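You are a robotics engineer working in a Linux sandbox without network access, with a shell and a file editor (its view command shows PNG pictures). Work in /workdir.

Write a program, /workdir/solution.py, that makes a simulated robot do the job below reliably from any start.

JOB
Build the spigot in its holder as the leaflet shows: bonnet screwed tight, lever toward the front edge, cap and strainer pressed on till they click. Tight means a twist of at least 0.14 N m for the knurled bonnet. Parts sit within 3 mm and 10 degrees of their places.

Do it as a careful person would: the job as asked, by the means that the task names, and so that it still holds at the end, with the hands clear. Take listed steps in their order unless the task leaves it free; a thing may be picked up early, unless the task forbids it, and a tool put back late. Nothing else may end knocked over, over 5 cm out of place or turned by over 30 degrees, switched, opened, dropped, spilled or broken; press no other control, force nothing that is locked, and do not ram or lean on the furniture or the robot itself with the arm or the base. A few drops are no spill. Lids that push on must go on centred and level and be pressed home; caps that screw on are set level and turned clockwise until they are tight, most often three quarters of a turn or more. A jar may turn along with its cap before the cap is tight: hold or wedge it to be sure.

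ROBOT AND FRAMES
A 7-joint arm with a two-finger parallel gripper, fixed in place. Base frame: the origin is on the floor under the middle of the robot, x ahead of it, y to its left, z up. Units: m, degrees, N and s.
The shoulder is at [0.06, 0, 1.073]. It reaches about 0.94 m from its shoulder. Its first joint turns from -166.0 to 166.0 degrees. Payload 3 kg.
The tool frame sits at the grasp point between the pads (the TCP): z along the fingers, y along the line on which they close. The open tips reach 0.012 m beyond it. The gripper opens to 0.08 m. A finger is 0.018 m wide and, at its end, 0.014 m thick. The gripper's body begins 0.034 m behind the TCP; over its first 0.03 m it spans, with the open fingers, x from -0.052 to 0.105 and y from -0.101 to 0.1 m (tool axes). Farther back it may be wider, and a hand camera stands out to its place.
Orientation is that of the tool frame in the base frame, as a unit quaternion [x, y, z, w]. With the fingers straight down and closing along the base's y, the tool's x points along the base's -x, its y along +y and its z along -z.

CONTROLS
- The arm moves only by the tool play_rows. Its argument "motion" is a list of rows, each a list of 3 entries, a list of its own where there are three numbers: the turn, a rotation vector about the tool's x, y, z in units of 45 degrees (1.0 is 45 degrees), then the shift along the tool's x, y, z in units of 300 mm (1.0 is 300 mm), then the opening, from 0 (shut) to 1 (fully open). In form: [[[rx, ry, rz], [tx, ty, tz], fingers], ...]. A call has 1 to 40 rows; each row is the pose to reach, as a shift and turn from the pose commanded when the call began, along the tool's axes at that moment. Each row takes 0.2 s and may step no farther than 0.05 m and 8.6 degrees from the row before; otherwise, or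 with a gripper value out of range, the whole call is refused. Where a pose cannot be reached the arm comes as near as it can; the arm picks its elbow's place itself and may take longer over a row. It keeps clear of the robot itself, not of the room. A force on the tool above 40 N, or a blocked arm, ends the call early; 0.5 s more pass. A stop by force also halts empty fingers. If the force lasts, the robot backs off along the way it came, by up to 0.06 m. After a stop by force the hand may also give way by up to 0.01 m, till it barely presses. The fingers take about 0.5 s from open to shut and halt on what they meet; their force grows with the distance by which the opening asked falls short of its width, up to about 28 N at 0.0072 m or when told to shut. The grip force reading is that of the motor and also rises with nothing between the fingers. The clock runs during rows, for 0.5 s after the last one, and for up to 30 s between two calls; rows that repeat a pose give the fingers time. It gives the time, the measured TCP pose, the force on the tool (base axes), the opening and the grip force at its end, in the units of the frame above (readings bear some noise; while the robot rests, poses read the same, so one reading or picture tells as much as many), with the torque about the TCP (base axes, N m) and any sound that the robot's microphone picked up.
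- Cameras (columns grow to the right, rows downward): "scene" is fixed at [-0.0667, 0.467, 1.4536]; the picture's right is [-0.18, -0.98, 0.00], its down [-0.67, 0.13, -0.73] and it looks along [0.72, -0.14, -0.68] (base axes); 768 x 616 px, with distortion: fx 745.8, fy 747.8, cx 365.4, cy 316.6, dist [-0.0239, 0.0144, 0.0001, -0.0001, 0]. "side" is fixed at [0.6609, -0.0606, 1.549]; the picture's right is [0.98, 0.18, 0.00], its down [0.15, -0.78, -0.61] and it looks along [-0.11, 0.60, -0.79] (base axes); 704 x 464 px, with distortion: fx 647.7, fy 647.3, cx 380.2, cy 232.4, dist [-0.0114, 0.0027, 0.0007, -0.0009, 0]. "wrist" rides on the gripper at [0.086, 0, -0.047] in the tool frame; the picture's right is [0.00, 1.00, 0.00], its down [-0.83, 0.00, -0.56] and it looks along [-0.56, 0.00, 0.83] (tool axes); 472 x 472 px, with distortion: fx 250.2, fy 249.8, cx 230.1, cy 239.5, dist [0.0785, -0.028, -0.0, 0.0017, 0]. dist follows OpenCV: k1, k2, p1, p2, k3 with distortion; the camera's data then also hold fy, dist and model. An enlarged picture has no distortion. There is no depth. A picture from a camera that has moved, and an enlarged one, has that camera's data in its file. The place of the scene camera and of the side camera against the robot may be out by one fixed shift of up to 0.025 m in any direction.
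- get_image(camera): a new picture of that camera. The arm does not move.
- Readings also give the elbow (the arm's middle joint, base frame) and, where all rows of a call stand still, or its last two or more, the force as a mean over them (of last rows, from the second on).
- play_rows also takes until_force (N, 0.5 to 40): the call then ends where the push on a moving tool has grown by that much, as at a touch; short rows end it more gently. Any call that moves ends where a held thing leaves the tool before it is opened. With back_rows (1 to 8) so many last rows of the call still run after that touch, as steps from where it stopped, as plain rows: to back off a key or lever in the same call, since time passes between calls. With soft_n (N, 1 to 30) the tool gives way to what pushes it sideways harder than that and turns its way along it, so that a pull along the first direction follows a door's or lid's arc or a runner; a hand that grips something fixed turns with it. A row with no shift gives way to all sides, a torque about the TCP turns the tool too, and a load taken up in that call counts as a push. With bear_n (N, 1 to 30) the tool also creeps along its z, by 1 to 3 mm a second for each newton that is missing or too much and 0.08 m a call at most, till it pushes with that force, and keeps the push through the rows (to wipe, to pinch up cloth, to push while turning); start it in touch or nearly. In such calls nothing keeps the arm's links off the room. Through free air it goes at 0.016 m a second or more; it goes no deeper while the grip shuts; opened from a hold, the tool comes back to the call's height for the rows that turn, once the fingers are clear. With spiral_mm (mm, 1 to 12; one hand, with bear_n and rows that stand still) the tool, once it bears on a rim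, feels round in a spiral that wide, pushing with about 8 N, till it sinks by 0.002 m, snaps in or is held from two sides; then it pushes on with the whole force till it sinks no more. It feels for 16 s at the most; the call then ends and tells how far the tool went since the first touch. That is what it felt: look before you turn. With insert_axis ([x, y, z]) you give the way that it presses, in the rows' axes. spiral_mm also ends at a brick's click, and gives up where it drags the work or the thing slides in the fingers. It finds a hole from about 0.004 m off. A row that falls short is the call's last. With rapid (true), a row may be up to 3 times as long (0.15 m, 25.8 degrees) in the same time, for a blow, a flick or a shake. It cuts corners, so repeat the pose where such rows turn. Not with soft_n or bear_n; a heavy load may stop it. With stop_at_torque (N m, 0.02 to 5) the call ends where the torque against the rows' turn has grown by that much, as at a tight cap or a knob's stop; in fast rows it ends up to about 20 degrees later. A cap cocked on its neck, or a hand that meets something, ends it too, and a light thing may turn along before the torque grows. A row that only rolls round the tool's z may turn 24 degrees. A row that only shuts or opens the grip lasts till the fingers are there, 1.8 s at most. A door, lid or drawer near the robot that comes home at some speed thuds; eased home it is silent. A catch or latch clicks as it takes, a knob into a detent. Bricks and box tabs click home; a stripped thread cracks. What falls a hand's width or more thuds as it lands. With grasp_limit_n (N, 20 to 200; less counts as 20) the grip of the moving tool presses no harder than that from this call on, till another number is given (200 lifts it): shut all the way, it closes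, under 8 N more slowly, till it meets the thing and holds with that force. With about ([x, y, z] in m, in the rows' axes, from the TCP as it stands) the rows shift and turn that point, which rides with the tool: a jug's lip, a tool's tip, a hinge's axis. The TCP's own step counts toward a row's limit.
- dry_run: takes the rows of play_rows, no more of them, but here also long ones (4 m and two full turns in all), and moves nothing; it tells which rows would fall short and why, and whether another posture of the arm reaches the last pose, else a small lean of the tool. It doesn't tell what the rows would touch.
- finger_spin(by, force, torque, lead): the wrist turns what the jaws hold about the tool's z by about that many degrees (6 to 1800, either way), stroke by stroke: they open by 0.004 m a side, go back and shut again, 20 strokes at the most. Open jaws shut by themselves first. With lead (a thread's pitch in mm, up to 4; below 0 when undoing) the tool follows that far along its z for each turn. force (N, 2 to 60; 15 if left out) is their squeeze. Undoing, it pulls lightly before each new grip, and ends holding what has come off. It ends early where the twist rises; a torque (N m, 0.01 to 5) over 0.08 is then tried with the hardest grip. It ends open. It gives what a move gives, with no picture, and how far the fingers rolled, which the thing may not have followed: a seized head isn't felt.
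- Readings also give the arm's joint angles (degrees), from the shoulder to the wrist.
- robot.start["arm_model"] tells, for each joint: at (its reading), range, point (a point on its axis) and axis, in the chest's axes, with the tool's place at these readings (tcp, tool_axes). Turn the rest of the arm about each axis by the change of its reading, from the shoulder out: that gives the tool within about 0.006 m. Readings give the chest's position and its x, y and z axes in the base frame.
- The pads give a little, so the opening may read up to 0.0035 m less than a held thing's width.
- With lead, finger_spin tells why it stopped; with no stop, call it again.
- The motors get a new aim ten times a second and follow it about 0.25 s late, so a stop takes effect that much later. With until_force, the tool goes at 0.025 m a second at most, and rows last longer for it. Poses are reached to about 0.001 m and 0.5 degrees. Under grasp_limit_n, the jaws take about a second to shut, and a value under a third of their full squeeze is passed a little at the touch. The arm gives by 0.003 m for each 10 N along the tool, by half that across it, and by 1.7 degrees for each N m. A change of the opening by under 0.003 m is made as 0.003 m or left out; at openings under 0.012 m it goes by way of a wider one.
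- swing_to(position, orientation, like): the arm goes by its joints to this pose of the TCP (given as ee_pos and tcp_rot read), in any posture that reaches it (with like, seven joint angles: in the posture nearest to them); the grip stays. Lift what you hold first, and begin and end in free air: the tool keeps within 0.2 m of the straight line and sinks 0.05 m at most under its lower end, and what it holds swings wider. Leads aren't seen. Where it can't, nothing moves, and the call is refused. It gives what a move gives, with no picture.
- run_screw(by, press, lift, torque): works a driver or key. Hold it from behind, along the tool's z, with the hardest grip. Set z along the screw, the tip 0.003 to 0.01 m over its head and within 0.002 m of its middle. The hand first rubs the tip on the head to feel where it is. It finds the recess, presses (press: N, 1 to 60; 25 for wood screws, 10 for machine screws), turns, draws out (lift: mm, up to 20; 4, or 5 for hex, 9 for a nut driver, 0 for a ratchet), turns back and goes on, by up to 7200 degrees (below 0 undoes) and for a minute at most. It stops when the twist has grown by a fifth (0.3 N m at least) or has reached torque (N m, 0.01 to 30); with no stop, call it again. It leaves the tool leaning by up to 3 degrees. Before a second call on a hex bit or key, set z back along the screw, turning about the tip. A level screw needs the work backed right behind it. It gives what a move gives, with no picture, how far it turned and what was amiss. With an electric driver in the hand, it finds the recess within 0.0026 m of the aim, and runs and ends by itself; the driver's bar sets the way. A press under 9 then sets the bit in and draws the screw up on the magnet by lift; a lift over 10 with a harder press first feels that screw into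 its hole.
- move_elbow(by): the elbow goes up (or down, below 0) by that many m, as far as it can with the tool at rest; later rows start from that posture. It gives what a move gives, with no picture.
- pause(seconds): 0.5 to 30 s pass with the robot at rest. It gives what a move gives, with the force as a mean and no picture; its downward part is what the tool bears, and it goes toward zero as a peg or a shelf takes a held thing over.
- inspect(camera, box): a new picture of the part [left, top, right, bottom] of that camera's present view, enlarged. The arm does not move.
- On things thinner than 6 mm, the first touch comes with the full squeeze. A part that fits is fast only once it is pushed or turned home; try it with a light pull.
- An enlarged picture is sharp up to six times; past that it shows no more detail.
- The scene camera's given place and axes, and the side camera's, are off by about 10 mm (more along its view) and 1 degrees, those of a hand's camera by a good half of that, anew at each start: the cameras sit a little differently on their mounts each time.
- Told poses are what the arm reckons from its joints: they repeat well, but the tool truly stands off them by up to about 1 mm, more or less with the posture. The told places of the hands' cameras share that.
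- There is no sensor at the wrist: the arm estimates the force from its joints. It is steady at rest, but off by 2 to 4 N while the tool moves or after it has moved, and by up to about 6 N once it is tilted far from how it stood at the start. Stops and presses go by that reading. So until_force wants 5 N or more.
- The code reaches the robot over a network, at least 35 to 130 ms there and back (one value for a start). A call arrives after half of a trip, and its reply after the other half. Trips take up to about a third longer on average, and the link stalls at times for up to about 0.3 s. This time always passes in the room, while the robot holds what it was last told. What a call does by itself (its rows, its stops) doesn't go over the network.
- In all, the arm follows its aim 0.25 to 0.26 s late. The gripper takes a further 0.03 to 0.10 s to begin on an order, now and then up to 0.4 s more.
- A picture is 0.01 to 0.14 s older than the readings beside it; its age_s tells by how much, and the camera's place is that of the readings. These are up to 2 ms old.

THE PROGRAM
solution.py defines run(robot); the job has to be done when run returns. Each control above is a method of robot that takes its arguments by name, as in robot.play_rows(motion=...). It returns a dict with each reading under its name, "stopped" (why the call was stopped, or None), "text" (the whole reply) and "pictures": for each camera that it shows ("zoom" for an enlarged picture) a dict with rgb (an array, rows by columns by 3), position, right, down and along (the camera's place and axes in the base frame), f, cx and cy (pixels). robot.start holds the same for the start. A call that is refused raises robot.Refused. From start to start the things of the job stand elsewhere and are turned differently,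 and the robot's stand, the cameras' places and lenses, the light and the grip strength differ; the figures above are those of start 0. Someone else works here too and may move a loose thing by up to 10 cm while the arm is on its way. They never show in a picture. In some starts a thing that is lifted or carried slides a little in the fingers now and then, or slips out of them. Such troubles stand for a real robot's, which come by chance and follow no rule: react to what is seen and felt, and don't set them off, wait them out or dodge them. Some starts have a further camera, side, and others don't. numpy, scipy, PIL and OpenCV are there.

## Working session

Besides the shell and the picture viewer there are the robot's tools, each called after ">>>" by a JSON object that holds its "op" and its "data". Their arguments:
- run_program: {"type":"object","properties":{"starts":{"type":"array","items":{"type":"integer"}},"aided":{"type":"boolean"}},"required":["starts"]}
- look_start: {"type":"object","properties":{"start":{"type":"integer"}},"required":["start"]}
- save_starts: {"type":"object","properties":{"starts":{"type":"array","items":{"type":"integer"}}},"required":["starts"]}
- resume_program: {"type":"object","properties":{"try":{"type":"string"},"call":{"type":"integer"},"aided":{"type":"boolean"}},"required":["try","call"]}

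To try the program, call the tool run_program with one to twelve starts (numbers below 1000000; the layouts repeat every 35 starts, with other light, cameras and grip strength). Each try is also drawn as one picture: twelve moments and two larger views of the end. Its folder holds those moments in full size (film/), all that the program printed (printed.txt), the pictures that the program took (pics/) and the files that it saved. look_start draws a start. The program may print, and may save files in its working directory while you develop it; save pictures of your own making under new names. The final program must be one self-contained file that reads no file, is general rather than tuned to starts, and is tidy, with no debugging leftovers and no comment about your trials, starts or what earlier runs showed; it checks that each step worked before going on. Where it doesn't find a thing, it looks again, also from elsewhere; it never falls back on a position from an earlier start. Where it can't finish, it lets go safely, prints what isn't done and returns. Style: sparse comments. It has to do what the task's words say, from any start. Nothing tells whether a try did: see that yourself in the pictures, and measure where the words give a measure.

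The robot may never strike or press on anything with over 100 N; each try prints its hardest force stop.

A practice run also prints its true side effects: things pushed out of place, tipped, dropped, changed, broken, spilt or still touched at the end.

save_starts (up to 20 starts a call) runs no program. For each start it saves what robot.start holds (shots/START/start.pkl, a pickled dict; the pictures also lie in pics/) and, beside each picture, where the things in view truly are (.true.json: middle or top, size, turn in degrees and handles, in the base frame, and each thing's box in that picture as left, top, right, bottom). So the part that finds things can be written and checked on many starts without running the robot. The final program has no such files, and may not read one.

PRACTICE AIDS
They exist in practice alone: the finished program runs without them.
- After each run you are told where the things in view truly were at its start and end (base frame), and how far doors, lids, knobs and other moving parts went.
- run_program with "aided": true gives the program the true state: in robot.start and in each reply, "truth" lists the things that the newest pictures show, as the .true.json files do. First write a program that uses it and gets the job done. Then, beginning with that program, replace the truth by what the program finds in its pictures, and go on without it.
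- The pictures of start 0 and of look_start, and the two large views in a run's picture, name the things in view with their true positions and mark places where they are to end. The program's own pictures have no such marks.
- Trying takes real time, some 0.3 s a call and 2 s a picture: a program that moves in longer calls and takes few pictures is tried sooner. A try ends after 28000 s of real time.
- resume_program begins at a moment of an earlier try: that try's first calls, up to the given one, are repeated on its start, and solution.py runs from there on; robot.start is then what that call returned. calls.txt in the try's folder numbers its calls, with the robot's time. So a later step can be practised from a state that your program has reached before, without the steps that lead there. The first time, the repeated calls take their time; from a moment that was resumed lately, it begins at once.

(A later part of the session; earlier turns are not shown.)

```bash
cd /workdir && wc -l src/*.py && ls runs | tail -20 && cat dev/sum.sh dev/n.sh dev/build.sh dev/run_dev.py dev/hook.py
```

```text
   68 src/a_geom.py
  121 src/b_shape.py
  208 src/c_parts.py
  186 src/d_vision.py
  175 src/e_arm.py
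  133 src/f_find.py
   61 src/g_room.py
  265 src/h_plan.py
  229 src/i_bench.py
  397 src/j_job.py
 1843 total
033_start1
034_start0
034_start1
034_start2
034_start4
035_start0
035_start1
035_start2
035_start4
036_start1
037_start1
038_start1
039_start0
039_start1
039_start2
039_start4
040_start0
040_start1
040_start2
040_start4
#!/bin/bash
for d in /workdir/runs/$1_start*; do echo "== $(basename $d)"; grep -E "AGAIN|FAILED|hemmed|END|heard|body off|lever yaw|set down|no route|passed its limit|blocked" $d/notes.txt | cut -c1-${W:-110}; done
#!/bin/bash
# usage: n.sh run from to  -- compact notes between two patterns
sed -n "/${2:-.}/,/${3:-^NEVER}/p" /workdir/runs/$1/notes.txt | grep -v "again holder" | sed 's/stopped: stopped in row \([0-9]*\): the force.*as far along as the tool got/STOP row \1/; s/; chest.*//' | cut -c1-${W:-165}
#!/bin/sh
cd /workdir
cat src/*.py dev/hook.py "$@" > solution.py && python3 -c "import ast;ast.parse(open('solution.py').read())" && wc -l solution.py


def run(robot):
    job = Job(robot)
    try:
        job.prepare()
        job.build()
        print('OK', job.doubts)
    except Exception as e:
        note('FAILED', _tb.format_exc()); print('FAILED', repr(e))
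    try:
        job.withdraw()
    finally:
        note('END', 'cpu %.0f real %.0f' % (_time.process_time(), _time.time() - _T0))
        _save(he=job.arm.eye_error, poses=job.poses, start=robot.start)


# ---- development hooks
import pickle as _pk, time as _time, os as _os, traceback as _tb
_LOG, _OV, _CALLS, _JOB = [], [], [0], []
_T0 = _time.time()
_NOTES = open('notes.txt', 'w')
def _fmt(a):
    if isinstance(a, np.ndarray) and a.shape == (4, 4):
        r = rotvec(a)
        if np.linalg.norm(r) < 12: return "[%.2f %.2f %.2f | %.1f %.1f %.1f]" % (*a[:3, 3], *r)
        return "[%.1f %.1f %.1f | z %.3f %.3f %.3f yaw %.1f]" % (*a[:3, 3], *a[:3, 2], heading(a[:3, 0]))
    if isinstance(a, np.ndarray): return str(a.round(1).tolist())
    if isinstance(a, float): return "%.2f" % a
    return str(a)
def note(*a):
    a = list(a)
    if len(a) > 1 and isinstance(a[-2], View):
        items, view = a.pop(), a.pop(); pts = []
        if a[0].strip() == 'sight': return
        for shape, T in items:
            p, t = visible(shape, T, view)
            if len(p): pts.append((view.project(apply(T, p)), np.isfinite(gaps(view, T, p, t, max(0.2 * view.scale(apply(T, shape.middle)), 1.2))[1])))
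        _LOG[view.index]['marks'] = pts; a.append('#%d' % view.index)
    print("c%d" % _CALLS[0], *[_fmt(x) for x in a], file=_NOTES, flush=True)
    if str(a[0]) == 'DONE' and _JOB: _state(_JOB[0], a[1])
def truths(arm, *names):
    return [(t['name'].split()[1], t['centre'], t['yaw'], t['tilt']) for t in arm.reply.get('truth') or [] if t['name'].split()[1] in names]
def _state(job, tag):
    _pk.dump(dict(call=_CALLS[0], poses=job.poses, built=job.built, fallen=job.fallen, he=job.arm.eye_error, level=job.room.level, asked=job.arm.asked, bias=job.arm.bias, bench=job.bench, start=job.arm.robot.start), open(f'state_{tag}.pkl', 'wb'))
_picture = Arm.picture
def _logged(self, camera, box):
    v = _picture(self, camera, box); v.index = len(_LOG)
    _LOG.append(dict(png=cv2.imencode('.png', v.rgb)[1], f=v.f, centre=v.centre, pose=v.pose, tool=getattr(v, 'tool', None), opening=self.opening,
                     truth=self.reply.get('truth'), joints=self.reply['joint angles'], t=self.reply['time_s'], call=_CALLS[0],
                     poses=dict(_JOB[0].poses) if _JOB else None, held=(_JOB[0].holding, _JOB[0].held) if _JOB else None))
    return v
Arm.picture = _logged
_init = Bench.__init__
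def _remember(self, robot):
    _JOB.append(self); _init(self, Counted(robot))
Bench.__init__ = _remember
def _save(**more):
    _pk.dump(dict(views=_LOG, **more), open('log.pkl', 'wb'))
class Counted:
    def __init__(self, robot): self._robot, self.start, self.Refused = robot, robot.start, robot.Refused
    def __getattr__(self, name):
        f = getattr(self._robot, name)
        def call(**kw):
            r = f(**kw); _CALLS[0] += 1
            if r.get('heard'): note('   heard', r['heard'], 'in', name)
            return r
        return call
class Resumed:
    def __init__(self, robot, old):
        self._robot = robot
        self.start = {**old, **robot.start, 'pictures': old['pictures'], 'arm_model': old['arm_model']}
    def __getattr__(self, name): return getattr(self._robot, name)
def restored(robot, path):
    d = _pk.load(open(path, 'rb')); job = Job(Resumed(robot, d['start'])); _CALLS[0] = d['call']
    job.poses.update(d['poses']); job.built, job.fallen, job.arm.eye_error, job.room.level, job.arm.asked = d['built'], d['fallen'], d['he'], d['level'], d['asked']
    job.leaflet_score, job.bench = 0.9, d.get('bench', np.array([-0.2, -0.1, 5]))
    job.arm.bias = d['bias']; job.arm.read(robot.start); job.arm.aim = job.arm.tool
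    return job
```

```bash
cd /workdir && cat src/j_job.py
```

```text
# ---------------------------------------------------------------- taking and leaving parts

class Hands(Bench):

    def __init__(self, robot):
        super().__init__(robot)
        self.planner, self.width, self.gentle = Planner(self.room), 0.0, False

    def confirm(self, name, extent):
        """Looks closely at a part where it is thought to lie; it is forgotten if it isn't there."""
        shape, T = SHAPES[name], self.poses[name]
        view = self.sight(name, T, 2 * shape.radius + 2 * extent + 6)
        wobble = 0.2 if abs(T[2, 2]) > 0.999 else 3
        guesses = [T, T @ turn(Z, 180)] if name == "body" else [T]
        T = search(shape, guesses, [view], (extent, extent, 0), 1.5, (5, 5, 0.5, wobble, wobble, 6))[0]
        if name in ("liner", "core"):
            T = max((T @ turn(Z, a) for a in range(0, PARTS[name].period, 5)), key=lambda P: support(shape, P, [view]))
        T, score = refine(shape, T, [view], (0.5, 0.5, 0.2, 0.3, 0.3, 3), (0.5, 0.25), axes=T[:3, :3])
        note(name, "lies", T, score, "change", inv(self.poses[name]) @ T, view, [(shape, T)])
        self.poses[name] = T
        if score < 0.36 or not self.plausible(name, T, view, 0.1):
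            self.last_seen[name] = self.poses.pop(name)[:3, 3]
            raise Again(f"the {name} is not where it was")

    def in_hand(self):
        """Measures how the part sits in the fingers."""
        arm, name = self.arm, self.holding
        if arm.opening < self.width - min(6, 0.7 * self.width):
            self.lose()
        shape = ring_shape(name, arm.opening + 0.3) if self.gentle else SHAPES[name]
        view = self.sight(name, arm.tool @ self.held, 2 * shape.radius + 20)
        axes, slack = view.tool[:3, :3], (2, 0.3, 2, 1, 4, 1.5)
        T, score = refine(shape, view.tool @ self.held, [view], slack, (2.5, 1.5, 0.8, 0.4, 0.25), axes=axes)
        if score < FOUND:
            slid = [view.tool @ turn(Y, a) @ self.held for a in range(-30, 31, 6)]
            T, score = max((T, score), search(shape, slid, [view], (10, 10, 10), 2, (3, 3, 3, 4, 4, 4)), key=lambda fit: fit[1])
        note("in hand", inv(view.tool) @ T, score, "change", (inv(view.tool) @ T - self.held)[:3, 3], rotvec(inv(view.tool) @ T @ inv(self.held)), "open", arm.opening, arm.reply["grasp_force"], view, [(shape, T)])
        if score > 0.3:
            self.held = inv(view.tool) @ T
        elif arm.reply["grasp_force"] < 1.5:
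            self.lose()

    def lose(self):
        name, self.holding = self.holding, None
        self.fallen.add(name)
        self.last_seen[name] = self.arm.tool[:3, 3]
        raise Again(f"the {name} has left the fingers")

    def grasp(self, name, choose):
        """Shuts the fingers on a part by the hold that choose(its pose) gives. False if that gives none."""
        arm = self.arm
        for attempt in range(5):
            hold = choose(self.poses[name])
            if hold is None:
                return False
            self.poses[name], self.width, tool = hold.lying, hold.width, hold.lying @ hold.grasp
            note(name, "plan lean %.0f roll %.0f" % (between(-Z, tool[:3, 2]), arm.joints.roll(tool)), "G", hold.grasp, hold.width)
            off = inv(arm.tool) @ tool @ BACK
            if attempt and norm(off[:3, 3]) < 12 and norm(rotvec(off)) < 16:
                break
            arm.asked = self.width + PLAY
            if not self.go(tool @ BACK):
                raise Again(f"the way to the {name} is not clear")
            self.confirm(name, 8)
        arm.asked = self.width + PLAY
        arm.move(tool @ BACK)
        try:
            if arm.move(tool @ shift(z=-12), 8, until_force=8):
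                raise Again(f"the fingers met something above the {name}")
            self.confirm(name, 3)
            if arm.move(shift(*(self.poses[name] - hold.lying)[:3, 3]) @ tool, 4, until_force=8):
                raise Again(f"the fingers met something beside the {name}")
        except Again:
            arm.move(tool @ BACK)
            raise
        self.holding, self.held = name, inv(arm.tool) @ self.poses.pop(name)
        self.gentle = name in RINGS and hold.across
        if self.gentle:
            self.held = self.held @ turn(Z, heading(self.held[1, :3]) - 90)
        arm.grip(self.width - 0.7 if self.gentle else 0)
        return True

    def lift(self):
        self.arm.move(shift(z=25) @ self.arm.aim, 8)
        self.in_hand()

    def let_go(self):
        arm = self.arm
        arm.ease()
        self.poses[self.holding], self.holding = arm.tool @ self.held, None
        arm.grip(self.width + PLAY)
        arm.move(arm.aim @ BACK, 12)

    def set_down(self):
        """Leaves the held part on a free spot of the bench."""
        arm, name = self.arm, self.holding
        for _ in range(4):
            way, before = self.planner.leave(name, self.held, self.width), self.held
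            if way is None:
                break
            T, height = way
            note(name, "set down at", inv(self.poses["holder"]) @ T, height)
            arrived = self.go(shift(z=20) @ T @ inv(self.held))
            self.in_hand()
            if arrived and abs(self.held - before).max() < 1:
                arm.move(shift(z=height - 0.3) @ T @ inv(self.held), 3, loaded=True, until_force=6)
                self.let_go()
                self.poses[name] = shift(z=-height) @ self.poses[name]
                return
        raise Unfinished(f"there is no room to set the {name} down")

    def move_aside(self, name):
        if self.grasp(name, lambda T: self.planner.plan_aside(name, T, self.arm.tool)):
            self.lift()
            self.set_down()
            return True
        return False


# ---------------------------------------------------------------- the job

class Job(Hands):

    def seat(self, name):
        return self.poses[PARTS[name].base] @ PARTS[name].seat

    def remeasure(self, names, slack, followers, size):
        """Fits things on the holder afresh, as one piece; their followers are taken to have moved with them."""
        T, shape = self.poses[names[0]], Shape()
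        for name in names:
            shape.add(SHAPES[name], inv(T) @ self.poses[name])
        shape.finished(SHAPES[names[0]].middle)
        view = self.sight(names[0], T, size)
        view.screens = [screen for screen in view.screens if all(screen[0] is not SHAPES[name] for name in names)]
        guesses = [T @ shift(x) for x in (0, -1.3, 1.3, -2.6, 2.6, -4, 4) if abs(x) < 3 * slack[0] - 0.6]
        P, score = max((refine(shape, P, [view], slack, (0.8, 0.4, 0.25), T, T[:3, :3]) for P in guesses), key=lambda fit: fit[1])
        note("   again", names[0], inv(T) @ P, score, view, [(shape, P)])
        if score > 0.35:
            for other in {*names, *followers}:
                self.poses[other] = P @ inv(T) @ self.poses[other]

    def check_base(self, name):
        self.remeasure(["holder"], (0.6, 0.6, 0.6, 0, 0, 0), self.built, 125)
        if self.built:
            stack = [other for other in ("body", "bonnet") if other in self.built and other != name or other == "body"]
            self.remeasure(stack, (1.6, 0.5, 0.05, 0, 0, 1.5), self.built, 120)
        if PARTS[name].base == "core" and "cap" not in self.built:
            self.remeasure(["core"], (0.4, 0.4, 0.05, 0.3, 0.3, 2), (), 75)

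    def shank_error(self):
        """The shift from where the shank's tip is thought to be to where it is seen."""
        shape, T = SHAPES["shank"], self.poses["body"]
        view = self.sight("body", T @ shift(*shape.middle - SHAPES["body"].middle), 45)
        P = search(shape, [T], [view], (1.5, 1.5, 1.5), 0.5, (0.5, 0.5, 0.5, 0, 0, 0))[0]
        P, score = refine(shape, P, [view], (0.5, 0.7, 0.5, 0, 0, 0), (0.4, 0.25), T, T[:3, :3])
        note("   shank", (inv(T) @ P)[:3, 3], score, view, [(shape, P)])
        return shift(*(P - T)[:3, 3] * (score > FOUND))

    def insert(self):
        """Brings the held part to its base and in, and lets it go there."""
        arm, name = self.arm, self.holding
        part = PARTS[name]
        for attempt in range(5):
            way = self.planner.deliver(name, self.seat(name), self.held, self.width)
            if way is None:
                break
            relative, drop, error = inv(self.poses[part.base]) @ way[0], way[1], np.eye(4)

            def tool_at(short):
                return error @ self.poses[part.base] @ relative @ shift(z=short) @ inv(self.held)

            note(name, "deliver lean %.0f roll %.0f drop %.1f" % (between(-Z, tool_at(0)[:3, 2]), arm.joints.roll(tool_at(0)), drop))
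            hover, before = tool_at(part.mouth + HOVER), self.held
            perch = tool_at(part.mouth + 16) @ shift(y=-22 if attempt % 2 else 22)
            arrived = self.go(perch if self.room.gap(arm.joints.path(hover, perch, 8), self.width) > 5 else hover)
            self.in_hand()
            if not arrived or abs(self.held - before).max() > 2:
                continue
            self.check_base(name)
            arm.move(tool_at(part.mouth + HOVER))
            self.in_hand()
            if name in ON_SHANK:
                error = self.shank_error()
            arm.settle(tool_at(part.mouth + 3))
            arm.clicked = False
            arm.move(tool_at(drop - 0.5), 2.5, loaded=True, until_force=part.force)
            self.in_hand()
            off = inv(error @ self.poses[part.base] @ relative) @ arm.tool @ self.held
            note(name, "inserted", off, arm.force, arm.clicked)
            if off[2, 3] < part.caught:
                return self.let_go()
            arm.move(tool_at(part.mouth + HOVER), 5)
            self.in_hand()
        self.set_down()
        raise Again(f"the {name} would not go in")

    def shortfall(self, name):
        """How far a part on the holder is from its seat, as seen from here; None if it isn't to be seen there."""
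        self.check_base(name)
        part, shape, seat = PARTS[name], SHAPES[name], self.seat(name)
        seat = seat @ turn(Z, heading((inv(seat) @ self.poses.get(name, seat))[:3, 0]))
        view = self.sight(name, seat @ shift(z=part.caught / 2), 2 * shape.radius + part.caught + 14)
        loose = 10 * (name == "gasket")
        guesses = [seat @ shift(z=z) @ turn(cocked) for z in np.arange(1, part.caught + 4, 3) for cocked in grid((loose, loose, 0), 10)]
        T = search(shape, guesses, [view], (1.5, 1.5, 1.5), 0.5, np.repeat([0.5, 2 + loose / 3], 3), keep=6)[0]
        prior = frame(T[:3, :3], apply(seat, (0, 0, (inv(seat) @ T)[2, 3])))
        slack = (0.7, 0.7, 3, 2, 2, 4 if part.period else 0) if name == "body" else (0.3, 0.3, 3, 2, 2, 4 if part.period else 0)
        T, score = refine(shape, T, [view], slack, (0.4, 0.25), prior, seat[:3, :3])
        note(name, "on base", inv(self.seat(name)) @ T, score, view, [(shape, T)])
        if score < FOUND or between(view.eye - seat[:3, 3], seat[:3, 2]) < 18 or not self.plausible(name, T, view, 0.1):
            return None
        self.poses[name] = T
        if name not in self.built:
            self.built.append(name)
        return (inv(seat) @ T)[2, 3]

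    def measure(self, name):
        """The same, from other sides too if need be."""
        short = self.shortfall(name)
        for _ in self.circle(apply(self.seat(name), SHAPES[name].middle), 3) if short is None else ():
            if (short := self.shortfall(name)) is not None:
                break
        if short is None:
            self.built = [other for other in self.built if other != name]
            self.poses.pop(name, None)
            self.fallen.add(name)
            raise Again(f"the {name} is not on its base")
        return short

    def press(self, name, press, short, force):
        """Pushes a part toward its seat with the fingertips. Returns how far from the press's end they stopped."""
        arm, base = self.arm, PARTS[name].base
        end = self.planner.pressing(name, press, self.seat(name), short)
        if end is None:
            raise Unfinished(f"there is no room to press the {name} home")
        note(name, "press lean %.0f roll %.0f" % (between(-Z, end[:3, 2]), arm.joints.roll(end)))
        relative, way, arm.asked = inv(self.poses[base]) @ end, -self.seat(name)[:3, 2], press.opening
        before = shift(*-(short - press.leaves + 4) * way)
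        if not self.go(before @ end @ BACK):
            return short
        self.check_base(name)
        end = self.poses[base] @ relative
        arm.move(before @ end, 10, until_force=8)
        arm.push(end, way, force, 0.5 if press.aside else 4, name in CLICKING)
        felt = (end - arm.tool)[:3, 3] @ way
        arm.move(before @ end, 8)
        arm.move(before @ end @ BACK, 15)
        return felt

    def press_home(self, name, short):
        for press in PRESSES[name]:
            for harder in (0, 5, 10, 10):
                if short < press.leaves + 0.7 and (self.arm.clicked or name not in CLICKING):
                    break
                felt, short = self.press(name, press, short, press.force + harder), self.measure(name)
                note(name, "felt", felt, "seen", short)
                if short < press.leaves + 2:
                    short = min(short, press.leaves + max(felt, 0))
        note("   truth", truths(self.arm, name, "body"))
        if name in CLICKING and not self.arm.clicked:
            self.doubts.append(f"the {name} was not heard to click")
        seat = self.seat(name)
        self.poses[name] = seat @ turn(Z, heading((inv(seat) @ self.poses[name])[:3, 0])) @ shift(z=max(short, 0))
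        return short

    def screw(self, short):
        """Turns the bonnet down till it is tight."""
        arm = self.arm
        for _ in range(5):
            tools = [self.seat("bonnet") @ shift(z=short) @ touch(PARTS["bonnet"].floor, a, 0) for a in range(0, 360, 10)]
            tool, before = tools[int(np.argmin(self.planner.costs(tools)))], self.poses["body"]
            arm.asked = PARTS["bonnet"].grips[0].width + PLAY
            if not self.go(tool @ BACK):
                continue
            self.check_base("bonnet")
            stuck = arm.move(shift(*(self.poses["body"] - before)[:3, 3]) @ tool, 8, until_force=8)
            tight = not stuck and any(arm.spin(720, 0.27, 2) for _ in range(3))
            arm.move(arm.aim @ BACK, 12)
            short = self.measure("bonnet")
            if tight and short < 1:
                return short
        raise Unfinished("the bonnet is not tight")

    def read_core(self):
        """The bonnet may have dragged the core round."""
        view = self.sight("core", self.poses["core"] @ shift(z=20), 45)
        guesses = [self.poses["body"] @ PARTS["liner"].seat @ turn(Z, a) for a in range(-90, 90, 6)]
        fits = [refine(SHAPES["core"], T, [view], (0.6, 0.6, 0.2, 0.3, 0.3, 3), (0.8, 0.4, 0.25)) for T in guesses]
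        self.poses["core"], score = max(fits, key=lambda fit: fit[1])
        note("core after bonnet", inv(self.poses["holder"]) @ self.poses["core"], score, np.array([10 * f[1] for f in fits]), view, [(SHAPES["core"], self.poses["core"])])

    def yaw(self, name):
        return heading((inv(self.poses["holder"]) @ self.poses[name])[:3, 0])

    def point_lever(self):
        """Turns the lever toward the front edge; it has some play on the core, so it first goes a little farther."""
        for _ in range(3):
            yaw = self.yaw("lever")
            note("lever yaw", yaw, "core", self.yaw("core"), truths(self.arm, "bonnet", "core", "lever", "seal"))
            if abs(yaw) < 4 or not self.grasp("lever", lambda T: self.planner.plan_shift("lever", T, T @ turn(Z, -yaw), self.arm.tool)):
                return
            start, past = self.arm.tool @ self.held, -yaw - 5 * np.sign(yaw)
            pivot = shift(*start[:3, 3])
            angles = [*np.linspace(0, past, int(abs(past) / 4) + 2), past, -yaw, -yaw]
            self.arm.follow([pivot @ turn(Z, a) @ inv(pivot) @ start @ inv(self.held) for a in angles], loaded=True)
            note("   turned", self.arm.force, np.array(self.arm.reply["moment"]) * 100)
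            self.let_go()
            self.poses["core"] = self.poses["core"] @ turn(Z, -self.yaw("core"))
            self.measure("lever")

    def centre_body(self):
        """The pushes along the shank leave the body at one end of its play in the holder; the strainer draws it back."""
        for _ in range(3):
            self.check_base("strainer")
            change = self.seat("body") @ inv(self.poses["body"])
            note("body off", inv(self.seat("body")) @ self.poses["body"])
            if abs(apply(change, [self.poses[name][:3, 3] for name in PARTS]) - [self.poses[name][:3, 3] for name in PARTS]).max() < 1.2:
                return
            if not self.grasp("strainer", lambda T: self.planner.plan_shift("strainer", T, change @ T, self.arm.tool)):
                return
            goal = self.seat("body") @ PARTS["strainer"].seat
            goal = goal @ turn(Z, heading((inv(goal) @ self.arm.tool @ self.held)[:3, 0]))
            self.arm.move(shift(*(goal - self.arm.tool @ self.held)[:3, 3] * (1, 1, 0)) @ self.arm.aim, 1, until_force=8)
            self.let_go()
            for name in self.built:
                self.poses[name] = self.poses[name] if name == "strainer" else change @ self.poses[name]

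    def locate(self, name):
        """Finds a part that has gone astray, on its base or on the bench."""
        if name in self.fallen and norm((self.last_seen.get(name, 0) - self.seat(name)[:3, 3])[:2]) < 60:
            for _ in self.circle(apply(self.seat(name), SHAPES[name].middle), 2):
                if self.shortfall(name) is not None:
                    return
        self.survey(self.last_seen.get(name))
        if name not in self.poses:
            raise Unfinished(f"the {name} was not found")

    def fit(self, name):
        """One step of the leaflet."""
        if name not in self.poses:
            self.locate(name)
        if name not in self.built:
            if not self.grasp(name, lambda T: self.planner.plan(name, T, self.seat(name), self.arm.tool)):
                if not self.move_aside(name):
                    raise Unfinished(f"the {name} can't be reached")
                raise Again(f"the {name} had to be set down first")
            self.lift()
            self.insert()
        short = self.measure(name)
        if name in PRESSES:
            short = self.press_home(name, short)
        elif name == "bonnet":
            short = self.screw(short)
            self.read_core()
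        elif name == "lever":
            self.point_lever()
        if short > 2:
            raise Unfinished(f"the {name} did not go home")

    def persist(self, step, *arguments):
        for _ in range(8):
            try:
                return step(*arguments)
            except Again as trouble:
                note("AGAIN", trouble)
                reason = str(trouble)
        raise Unfinished(reason)

    def make_room(self, name):
        if name not in self.poses:
            self.locate(name)
        self.move_aside(name)

    def prepare(self):
        self.find_holder()
        self.survey()
        self.circle_holder()
        for name in list(hemmed_in(self.room, self.arm.tool)):
            note("hemmed in", name)
            self.persist(self.make_room, name)
        note("DONE", "prepare")

    def build(self):
        for name in PARTS:
            if name not in self.built:
                self.persist(self.fit, name)
                note("DONE", name)
        self.persist(self.centre_body)

    def withdraw(self):
        arm = self.arm
        if self.holding:
            with suppress(Again, Unfinished):
                self.set_down()
        self.go(shift(z=max(self.room.level + 220 - arm.aim[2, 3], 0)) @ arm.aim)
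```

```bash
cd /workdir && cat src/a_geom.py src/b_shape.py src/c_parts.py
```

```text
"""Builds the crock spigot in its holder. Lengths are in mm and angles in degrees; poses are 4x4 matrices."""
from contextlib import suppress
from functools import cache, partial
from typing import NamedTuple

import cv2
import numpy as np
from numpy.linalg import inv, norm
from scipy.optimize import least_squares
from scipy.spatial import cKDTree
from scipy.spatial.transform import Rotation

TABLE = 740.0
X, Y, Z = np.eye(3)


# ---------------------------------------------------------------- poses

def shift(x=0.0, y=0.0, z=0.0):
    T = np.eye(4)
    T[:3, 3] = x, y, z
    return T


def turn(axis, angle=1.0):
    T = np.eye(4)
    T[:3, :3] = cv2.Rodrigues(np.radians(np.asarray(axis, float) * angle))[0]
    return T


def frame(axes, origin):
    T = shift(*origin)
    T[:3, :3] = axes
    return T


def apply(T, points):
    return np.asarray(points, float) @ T[:3, :3].T + T[:3, 3]


def unit(v):
    return v / np.maximum(norm(v, axis=-1, keepdims=True), 1e-9)


def rotvec(T):
    return Rotation.from_matrix(T[:3, :3]).as_rotvec(degrees=True)


def heading(v):
    return np.degrees(np.arctan2(v[1], v[0]))


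def wrap(angle, period=360.0):
    return (angle + period / 2) % period - period / 2


def between(a, b):
    return np.degrees(np.arccos(np.clip(unit(a) @ unit(b), -1, 1)))


def nudge(T, step, about):
    """T shifted by step[:3] and turned by step[3:] about a point, in the outer frame."""
    return shift(*(about + step[:3])) @ turn(step[3:]) @ shift(*-about) @ T


def grid(extent, step):
    axes = [np.arange(-int(e / step), int(e / step) + 1) * step for e in extent]
    return np.stack(np.meshgrid(*axes), -1).reshape(-1, 3).astype(float)

# ---------------------------------------------------------------- shapes

class Shape:
    """Convex solids, for hiding and clearance, and the edges that show in a picture."""

    def __init__(self, spacing=1.5):
        self.spacing = spacing
        self.solids, self.hulls, self.barrels = [], [], []
        self.points, self.tangents, self.corners = np.zeros((3, 0, 3))

    def _solid(self, outline, span, T):
        a = np.array(outline, float)
        d = np.roll(a, -1, 0) - a
        n = unit(np.c_[d[:, 1], -d[:, 0]])
        n *= np.sign(np.sum(n * (a - a.mean(0))))
        keep = np.ones(len(a), bool) if span else (a[:, 0] > 0) | (d[:, 0] != 0)
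        self.solids.append((inv(T), n[keep], np.sum(n * a, 1)[keep], span))
        if span:
            corners = [(x, y, z) for x, y in a for z in span]
        else:
            corners = [(r * np.cos(k * np.pi / 6), r * np.sin(k * np.pi / 6), z) for r, z in a for k in range(12)]
        self.hulls.append(apply(T, corners))
        self.corners = np.vstack(self.hulls)

    def lathe(self, outline, T=np.eye(4)):
        self._solid(outline, None, T)

    def tube(self, inner, outer, z0, z1, T=np.eye(4), outlined=True):
        self.lathe([(inner, z0), (outer, z0), (outer, z1), (inner, z1)], T)
        if outlined:
            self.barrels.append((T, outer, z0, z1))

    def prism(self, outline, z0, z1, T=np.eye(4)):
        self._solid(outline, (z0, z1), T)

    def box(self, x, y, z, T=np.eye(4)):
        self.prism([(x[0], y[0]), (x[1], y[0]), (x[1], y[1]), (x[0], y[1])], *sorted(z), T)

    def _edge(self, points, tangents, T):
        self.points = np.vstack([self.points, apply(T, points)])
        self.tangents = np.vstack([self.tangents, unit(tangents) @ T[:3, :3].T])

    def circle(self, r, z, T=np.eye(4), arc=(0, 360)):
        n = max(4, int(np.radians(arc[1] - arc[0]) * max(round(r), 4) / self.spacing))
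        a = np.radians(arc[0] + (arc[1] - arc[0]) * (np.arange(n) + 0.5) / n)
        self._edge(np.c_[r * np.cos(a), r * np.sin(a), np.full(n, z)], np.c_[-np.sin(a), np.cos(a), 0 * a], T)

    def line(self, *corners, T=np.eye(4)):
        for a, b in zip(np.array(corners[:-1], float), np.array(corners[1:], float)):
            n = max(3, int(norm(b - a) / self.spacing))
            self._edge(a + np.outer((np.arange(n) + 0.5) / n, b - a), np.tile(b - a, (n, 1)), T)

    def port(self, wall, r, z, angle):
        """The edge of a cross hole of radius r in a round wall."""
        a = (np.arange(14) + 0.5) * 2 * np.pi / 14
        y, x = r * np.cos(a), np.sqrt(wall ** 2 - (r * np.cos(a)) ** 2)
        self._edge(np.c_[x, y, z + r * np.sin(a)], np.c_[y * np.sin(a) / x, -np.sin(a), np.cos(a)], turn(Z, angle))

    def add(self, other, T):
        self.solids += [(P @ inv(T), *solid) for P, *solid in other.solids]
        self.barrels += [(T @ P, *barrel) for P, *barrel in other.barrels]
        self.hulls += [apply(T, hull) for hull in other.hulls]
        self.corners = np.vstack(self.hulls)
        self._edge(other.points, other.tangents, T)

    def finished(self, middle=(0, 0, 0)):
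        self.middle = np.array(middle, float)
        self.radius = norm(self.corners - self.middle, axis=1).max(initial=0)
        return self

    def distance(self, points):
        """Distance from the solids, negative inside; near corners it is a little short."""
        best = np.full(len(points), np.inf)
        for T, n, c, span in self.solids:
            p = apply(T, points)
            if span:
                d = np.maximum((n @ p[:, :2].T - c[:, None]).max(0), np.maximum(span[0] - p[:, 2], p[:, 2] - span[1]))
            else:
                d = (n @ np.array([np.hypot(p[:, 0], p[:, 1]), p[:, 2]]) - c[:, None]).max(0)
            best = np.minimum(best, d)
        return best

    def skin(self, step):
        """Points on the surface, about step apart."""
        lo, hi = self.corners.min(0), self.corners.max(0)
        points = (lo + hi) / 2 + grid((hi - lo) / 2 + step, step)
        points = points[abs(self.distance(points)) < 0.55 * step]
        for _ in range(3):
            slope = np.transpose([self.distance(points + e) - self.distance(points - e) for e in 0.01 * np.eye(3)])
            points = points - unit(slope) * self.distance(points)[:, None]
        return np.vstack([points, self.corners])

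    def edges(self, eye):
        """Edge points and tangents, with the outlines of round walls as seen from eye."""
        points, tangents = [self.points], [self.tangents]
        for T, r, z0, z1 in self.barrels:
            e = apply(inv(T), eye)
            if np.hypot(e[0], e[1]) > 1.5 * r:
                n = max(3, int((z1 - z0) / self.spacing))
                z = z0 + (z1 - z0) * (np.arange(n) + 0.5) / n
                for side in (-1, 1):
                    a = np.arctan2(e[1], e[0]) + side * np.arccos(r / np.hypot(e[0], e[1]))
                    points.append(apply(T, np.c_[np.full(n, r * np.cos(a)), np.full(n, r * np.sin(a)), z]))
                    tangents.append(np.tile(T[:3, 2], (n, 1)))
        return np.vstack(points), np.vstack(tangents)


RAY = np.r_[0.5, 1, 1.6, np.arange(2.5, 30, 1.5), np.arange(30, 80, 3)]


def hidden(points, eye, things):
    """Which points lie behind one of things, a list of (shape, pose, margin)."""
    rays = points[:, None] + unit(eye - points)[:, None] * RAY[:, None]
    out = np.zeros(len(points), bool)
    for shape, T, margin in things:
        left = np.flatnonzero(~out)
        d = shape.distance(apply(inv(T), rays[left].reshape(-1, 3))).reshape(len(left), len(RAY))
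        out[left] = (d < margin).any(1)
    return out


# ---------------------------------------------------------------- the things of the job
# The holder's x runs from spout to shank and its y away from the front edge. Round parts lie along their z.

ALONG_X = turn(Y, 90)
FLOOR = 34.1
SHANK = shift(z=17.55) @ ALONG_X
RINGS = dict(seal=(5.46, 12.87, 2.35, 1.0), gasket=(8.4, 15.88, 3.05, 1.22))
ARROW = [(-19.2, -27, 56.3), (-6.05, -32.1, 56.3), (-6.05, -21.9, 56.3)]


def holder_shape():
    s = Shape(3.0)
    w, l, top = 21.8, 33.83, 55.85
    s.box((-32, 32), (-56, 56), (0, 8))
    s.box((-w, w), (-l, l), (8, FLOOR))
    for j in (-1, 1):
        s.prism([(-FLOOR, j * l), (-top, j * l), (-top, j * 19.6), (2 - top, j * 17.6), (-FLOOR, j * 17.6)], -w, w, ALONG_X)
        s.line((-w, j * 19.6, top), (-w, j * l, top), (w, j * l, top), (w, j * 19.6, top), (-w, j * 19.6, top))
        s.line((-17.8, j * 17.6, top - 2), (17.8, j * 17.6, top - 2))
        s.line((-17.8, j * 17.6, FLOOR), (17.8, j * 17.6, FLOOR))
        s.line((-w, j * l, 8), (w, j * l, 8))
        s.line((j * w, -l, 8), (j * w, l, 8))
        s.line((j * w, -8.75, FLOOR), (j * w, 8.75, FLOOR))
        for i in (-1, 1):
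            s.box((i * 17.8, i * w), (j * 8.75, j * 17.6), (FLOOR, top - 0.5))
            s.line((i * w, j * l, 8), (i * w, j * l, top))
            for x in (17.8, w):
                s.line((i * x, j * 8.75, FLOOR), (i * x, j * 8.75, top - 3))
            s.circle(3.16, 8.75, shift(i * 20.05, j * 45.05))
    s.line(*ARROW, ARROW[0])
    return s.finished((0, 0, 36))


def shank_shape():
    s = Shape(1.0)
    s.tube(0, 8.02, 27.05, 60.6, SHANK)
    s.tube(0, 6.5, 60, 62.1, SHANK, outlined=False)
    for r, x in (8.02, 60.65), (6.53, 62.1):
        s.circle(r, x, SHANK)
    return s.finished(apply(SHANK, (0, 0, 58)))


def body_shape():
    s = Shape()
    s.add(shank_shape(), np.eye(4))
    s.tube(13.4, 17.05, 0.7, 35)
    s.tube(0, 16, 0, 2.5, outlined=False)
    s.tube(14.7, 16.7, 30, 35.55, outlined=False)
    s.tube(0, 8, 15, 24, SHANK, outlined=False)
    s.tube(0, 15.8, 24.1, 27.05, SHANK)
    s.tube(0, 7.5, -40, -16, SHANK)
    s.tube(0, 7.5, 3, 22, shift(x=-43), outlined=False)
    for r, z in (16.75, 35.55), (14.67, 35.55), (13.4, 34.2), (17.05, 0.7):
        s.circle(r, z)
    for x in (24.1, 27.05):
        s.circle(15.8, x, SHANK)
    return s.finished((0, 0, 25))


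def liner_shape():
    s = Shape()
    s.tube(10.35, 13.02, 0.8, 29.5)
    for r, z in (13.02, 29.9), (11.2, 29.95), (10.35, 29.2), (13.02, 0.8):
        s.circle(r, z)
    for angle in (0, 90, 180, 270):
        s.port(13.02, 3.42, 15, angle)
    return s.finished((0, 0, 18))


def core_shape():
    s = Shape(1.0)
    s.tube(0, 10.02, 1, 29.9)
    s.tube(0, 5, 29.9, 44.35)
    s.box((-3.9, 3.9), (-2.8, 2.8), (44, 56.9))
    s.tube(0, 2.62, 56.9, 65.25)
    s.tube(0, 1.8, 65, 66.05, outlined=False)
    for r, z in (10.02, 1), (9.7, 29.9), (5, 29.9), (5, 44.35), (2.62, 65.25), (1.8, 66.05):
        s.circle(r, z)
    for k in (-1, 1):
        a, b = 3.9 * k, 2.8 * k
        s.line((a, -b, 46), (a, -b, 56.9), (a, b, 56.9))
        s.line((a, b, 46), (a, b, 56.9), (-a, b, 56.9))
        s.port(10.02, 3.9, 14.9, 90 * k)
    return s.finished((0, 0, 35))


def ring_shape(name, width=99.0):
    """The rings are soft: between the fingers they are only so wide along their y."""
    inner, outer, half, lead = RINGS[name]
    squeeze = max(1 - width / 2 / outer, 0)
    s, T = Shape(), np.diag([1 + squeeze / 7, 1 - squeeze, 1, 1])
    s.lathe([(inner, lead - half), (inner + lead, -half), (outer, -half), (outer, half), (inner + lead, half), (inner, half - lead)], T)
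    s.barrels.append((T, outer, -half, half))
    for k in (-1, 1):
        for r, z in (outer, half), (inner + lead, half), (inner, half - lead):
            s.circle(r, k * z, T)
    return s.finished((0, 0, 0))


def bonnet_shape():
    s = Shape()
    s.tube(5.53, 20.75, 12, 20.05)
    s.tube(17.5, 21, 0.2, 12)
    for r, z in (20.72, 20.05), (5.53, 20.05), (21, 0.3):
        s.circle(r, z)
    return s.finished((0, 0, 15))


def lever_shape():
    s = Shape()
    s.box((-6, 6), (-51, -4), (0, 12))
    for k in (-1, 1):
        s.box((k * 4.5, k * 9.9), (-5, 5), (0, 12))
        s.prism([(-9.9, k * 3.4), (9.9, k * 3.4), (9.3, k * 6), (5.5, k * 9.8), (-5.5, k * 9.8), (-9.3, k * 6)], 0, 12)
    for z in (0.1, 12):
        for k in (-1, 1):
            s.line((k * 5.98, -48, z), (k * 5.98, -9.93, z), (k * 9.32, -6.6, z))
            s.line((k * 9.94, -4, z), (k * 9.94, 3, z))
            s.line((k * 3.4, -51.7, z), (k * 5.6, -49.6, z))
            s.line((k * 6, 8.9, z), (k * 9, 5.9, z))
        s.line((-2.5, -52.05, z), (2.5, -52.05, z))
        s.line((-3, 9.85, z), (3, 9.85, z))
    s.line((-4.47, -3.38, 12), (4.47, -3.38, 12), (4.47, 3.38, 12), (-4.47, 3.38, 12), (-4.47, -3.38, 12))
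    return s.finished((0, -12, 9))


def cap_shape():
    s = Shape(1.0)
    s.tube(0, 8.52, 0.05, 12.4)
    s.lathe([(0, 12.4), (8.5, 12.4), (6, 14.9), (0, 14.9)])
    for r, z in (8.52, 0.05), (8.52, 12.4), (6, 14.9):
        s.circle(r, z)
    return s.finished((0, 0, 9))


def strainer_shape():
    s = Shape()
    s.tube(8.35, 11.48, 0.05, 16)
    s.tube(0, 10.52, 16, 37)
    s.lathe([(0, 37), (10.5, 37), (7.5, 40), (0, 40)])
    for r, z in (11.45, 0), (9.67, 0), (8.35, 1.3), (11.45, 16), (7.55, 40):
        s.circle(r, z)
    return s.finished((0, 0, 14))


def rest_shape():
    s = Shape(4.0)
    s.box((-24, 24), (-80, 80), (0, 5))
    for z in (0, 5):
        s.line((-24, -80, z), (24, -80, z), (24, 80, z), (-24, 80, z), (-24, -80, z))
    s.tube(0, 8, 5, 12.5, shift(y=56), outlined=False)
    for k in (-1, 1):
        s.box((k * 3.7, k * 7.5), (-13.75, 13.75), (5, 13.5))
        s.box((-3.3, 3.3), (k * 13.5, k * 17), (5, 11.3))
        s.box((-13.5, 13.5), (k * 9.7 - 56, k * 12.8 - 56), (5, 10))
    return s.finished((0, 0, 5))


def bottle_shape():
    s = Shape(3.0)
    s.lathe([(0, 0), (29, 0), (29, 100), (17, 145), (0, 145)])
    s.circle(13.5, 145)
    return s.finished((0, 0, 70))


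def leaflet_shape():
    """A wall that leans back from the leaflet's front edge."""
    s = Shape()
    s.prism([(0, -5), (-275, 175), (-275, 220), (0, 220)], -650, 260, ALONG_X)
    return s.finished((0, 0, 0))


def finger_shape(opening):
    s = Shape()
    for k in (-1, 1):
        y = opening / 2
        s.box((-9, 9), (k * y, k * (y + 14)), (-6, 12))
        s.prism([(6, k * (y + 7)), (6, k * (y + 15)), (40, k * (y + 27)), (40, k * (y + 12))], -10.5, 10.5, ALONG_X)
    return s.finished((0, 0, 0))


def pad_shape():
    """The edges that the wrist camera sees of the open fingers."""
    s = Shape(0.8)
    for k in (-1, 1):
        s.line((7.5, k * 43, 10.68), (7.5, k * 50, 10.68))
        s.line((-9, k * 43.5, -5.5), (-9, k * 48, -5.5))
        s.line((8.73, k * 54.33, -4), (8.72, k * 54.26, 8))
        s.line((9, k * 49.36, -4), (8.72, k * 49.49, 8))
    return s.finished((0, 0, 0))


def hand_shape():
    s = Shape()
    side = [(18, -34), (27, -90), (32, -100), (32, -125)]
    s.prism(side + [(-x, z) for x, z in side[::-1]], -102, 102, turn(X, 90))
    s.box((-53, -20), (-22, 22), (-86, -42))
    s.box((76, 114), (-19, 19), (-83, -44))
    s.prism([(20, -82), (80, -58), (85, -80), (25, -104)], -10, 10, turn(X, 90))
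    s.tube(0, 50, -290, -105, outlined=False)
    return s.finished((0, 0, -60))


SHAPES = dict(holder=holder_shape(), rest=rest_shape(), body=body_shape(), liner=liner_shape(), core=core_shape(),
              seal=ring_shape("seal"), bonnet=bonnet_shape(), lever=lever_shape(), cap=cap_shape(),
              gasket=ring_shape("gasket"), strainer=strainer_shape(),
              shank=shank_shape(), leaflet=leaflet_shape(), bottle=bottle_shape(), pads=pad_shape())
```

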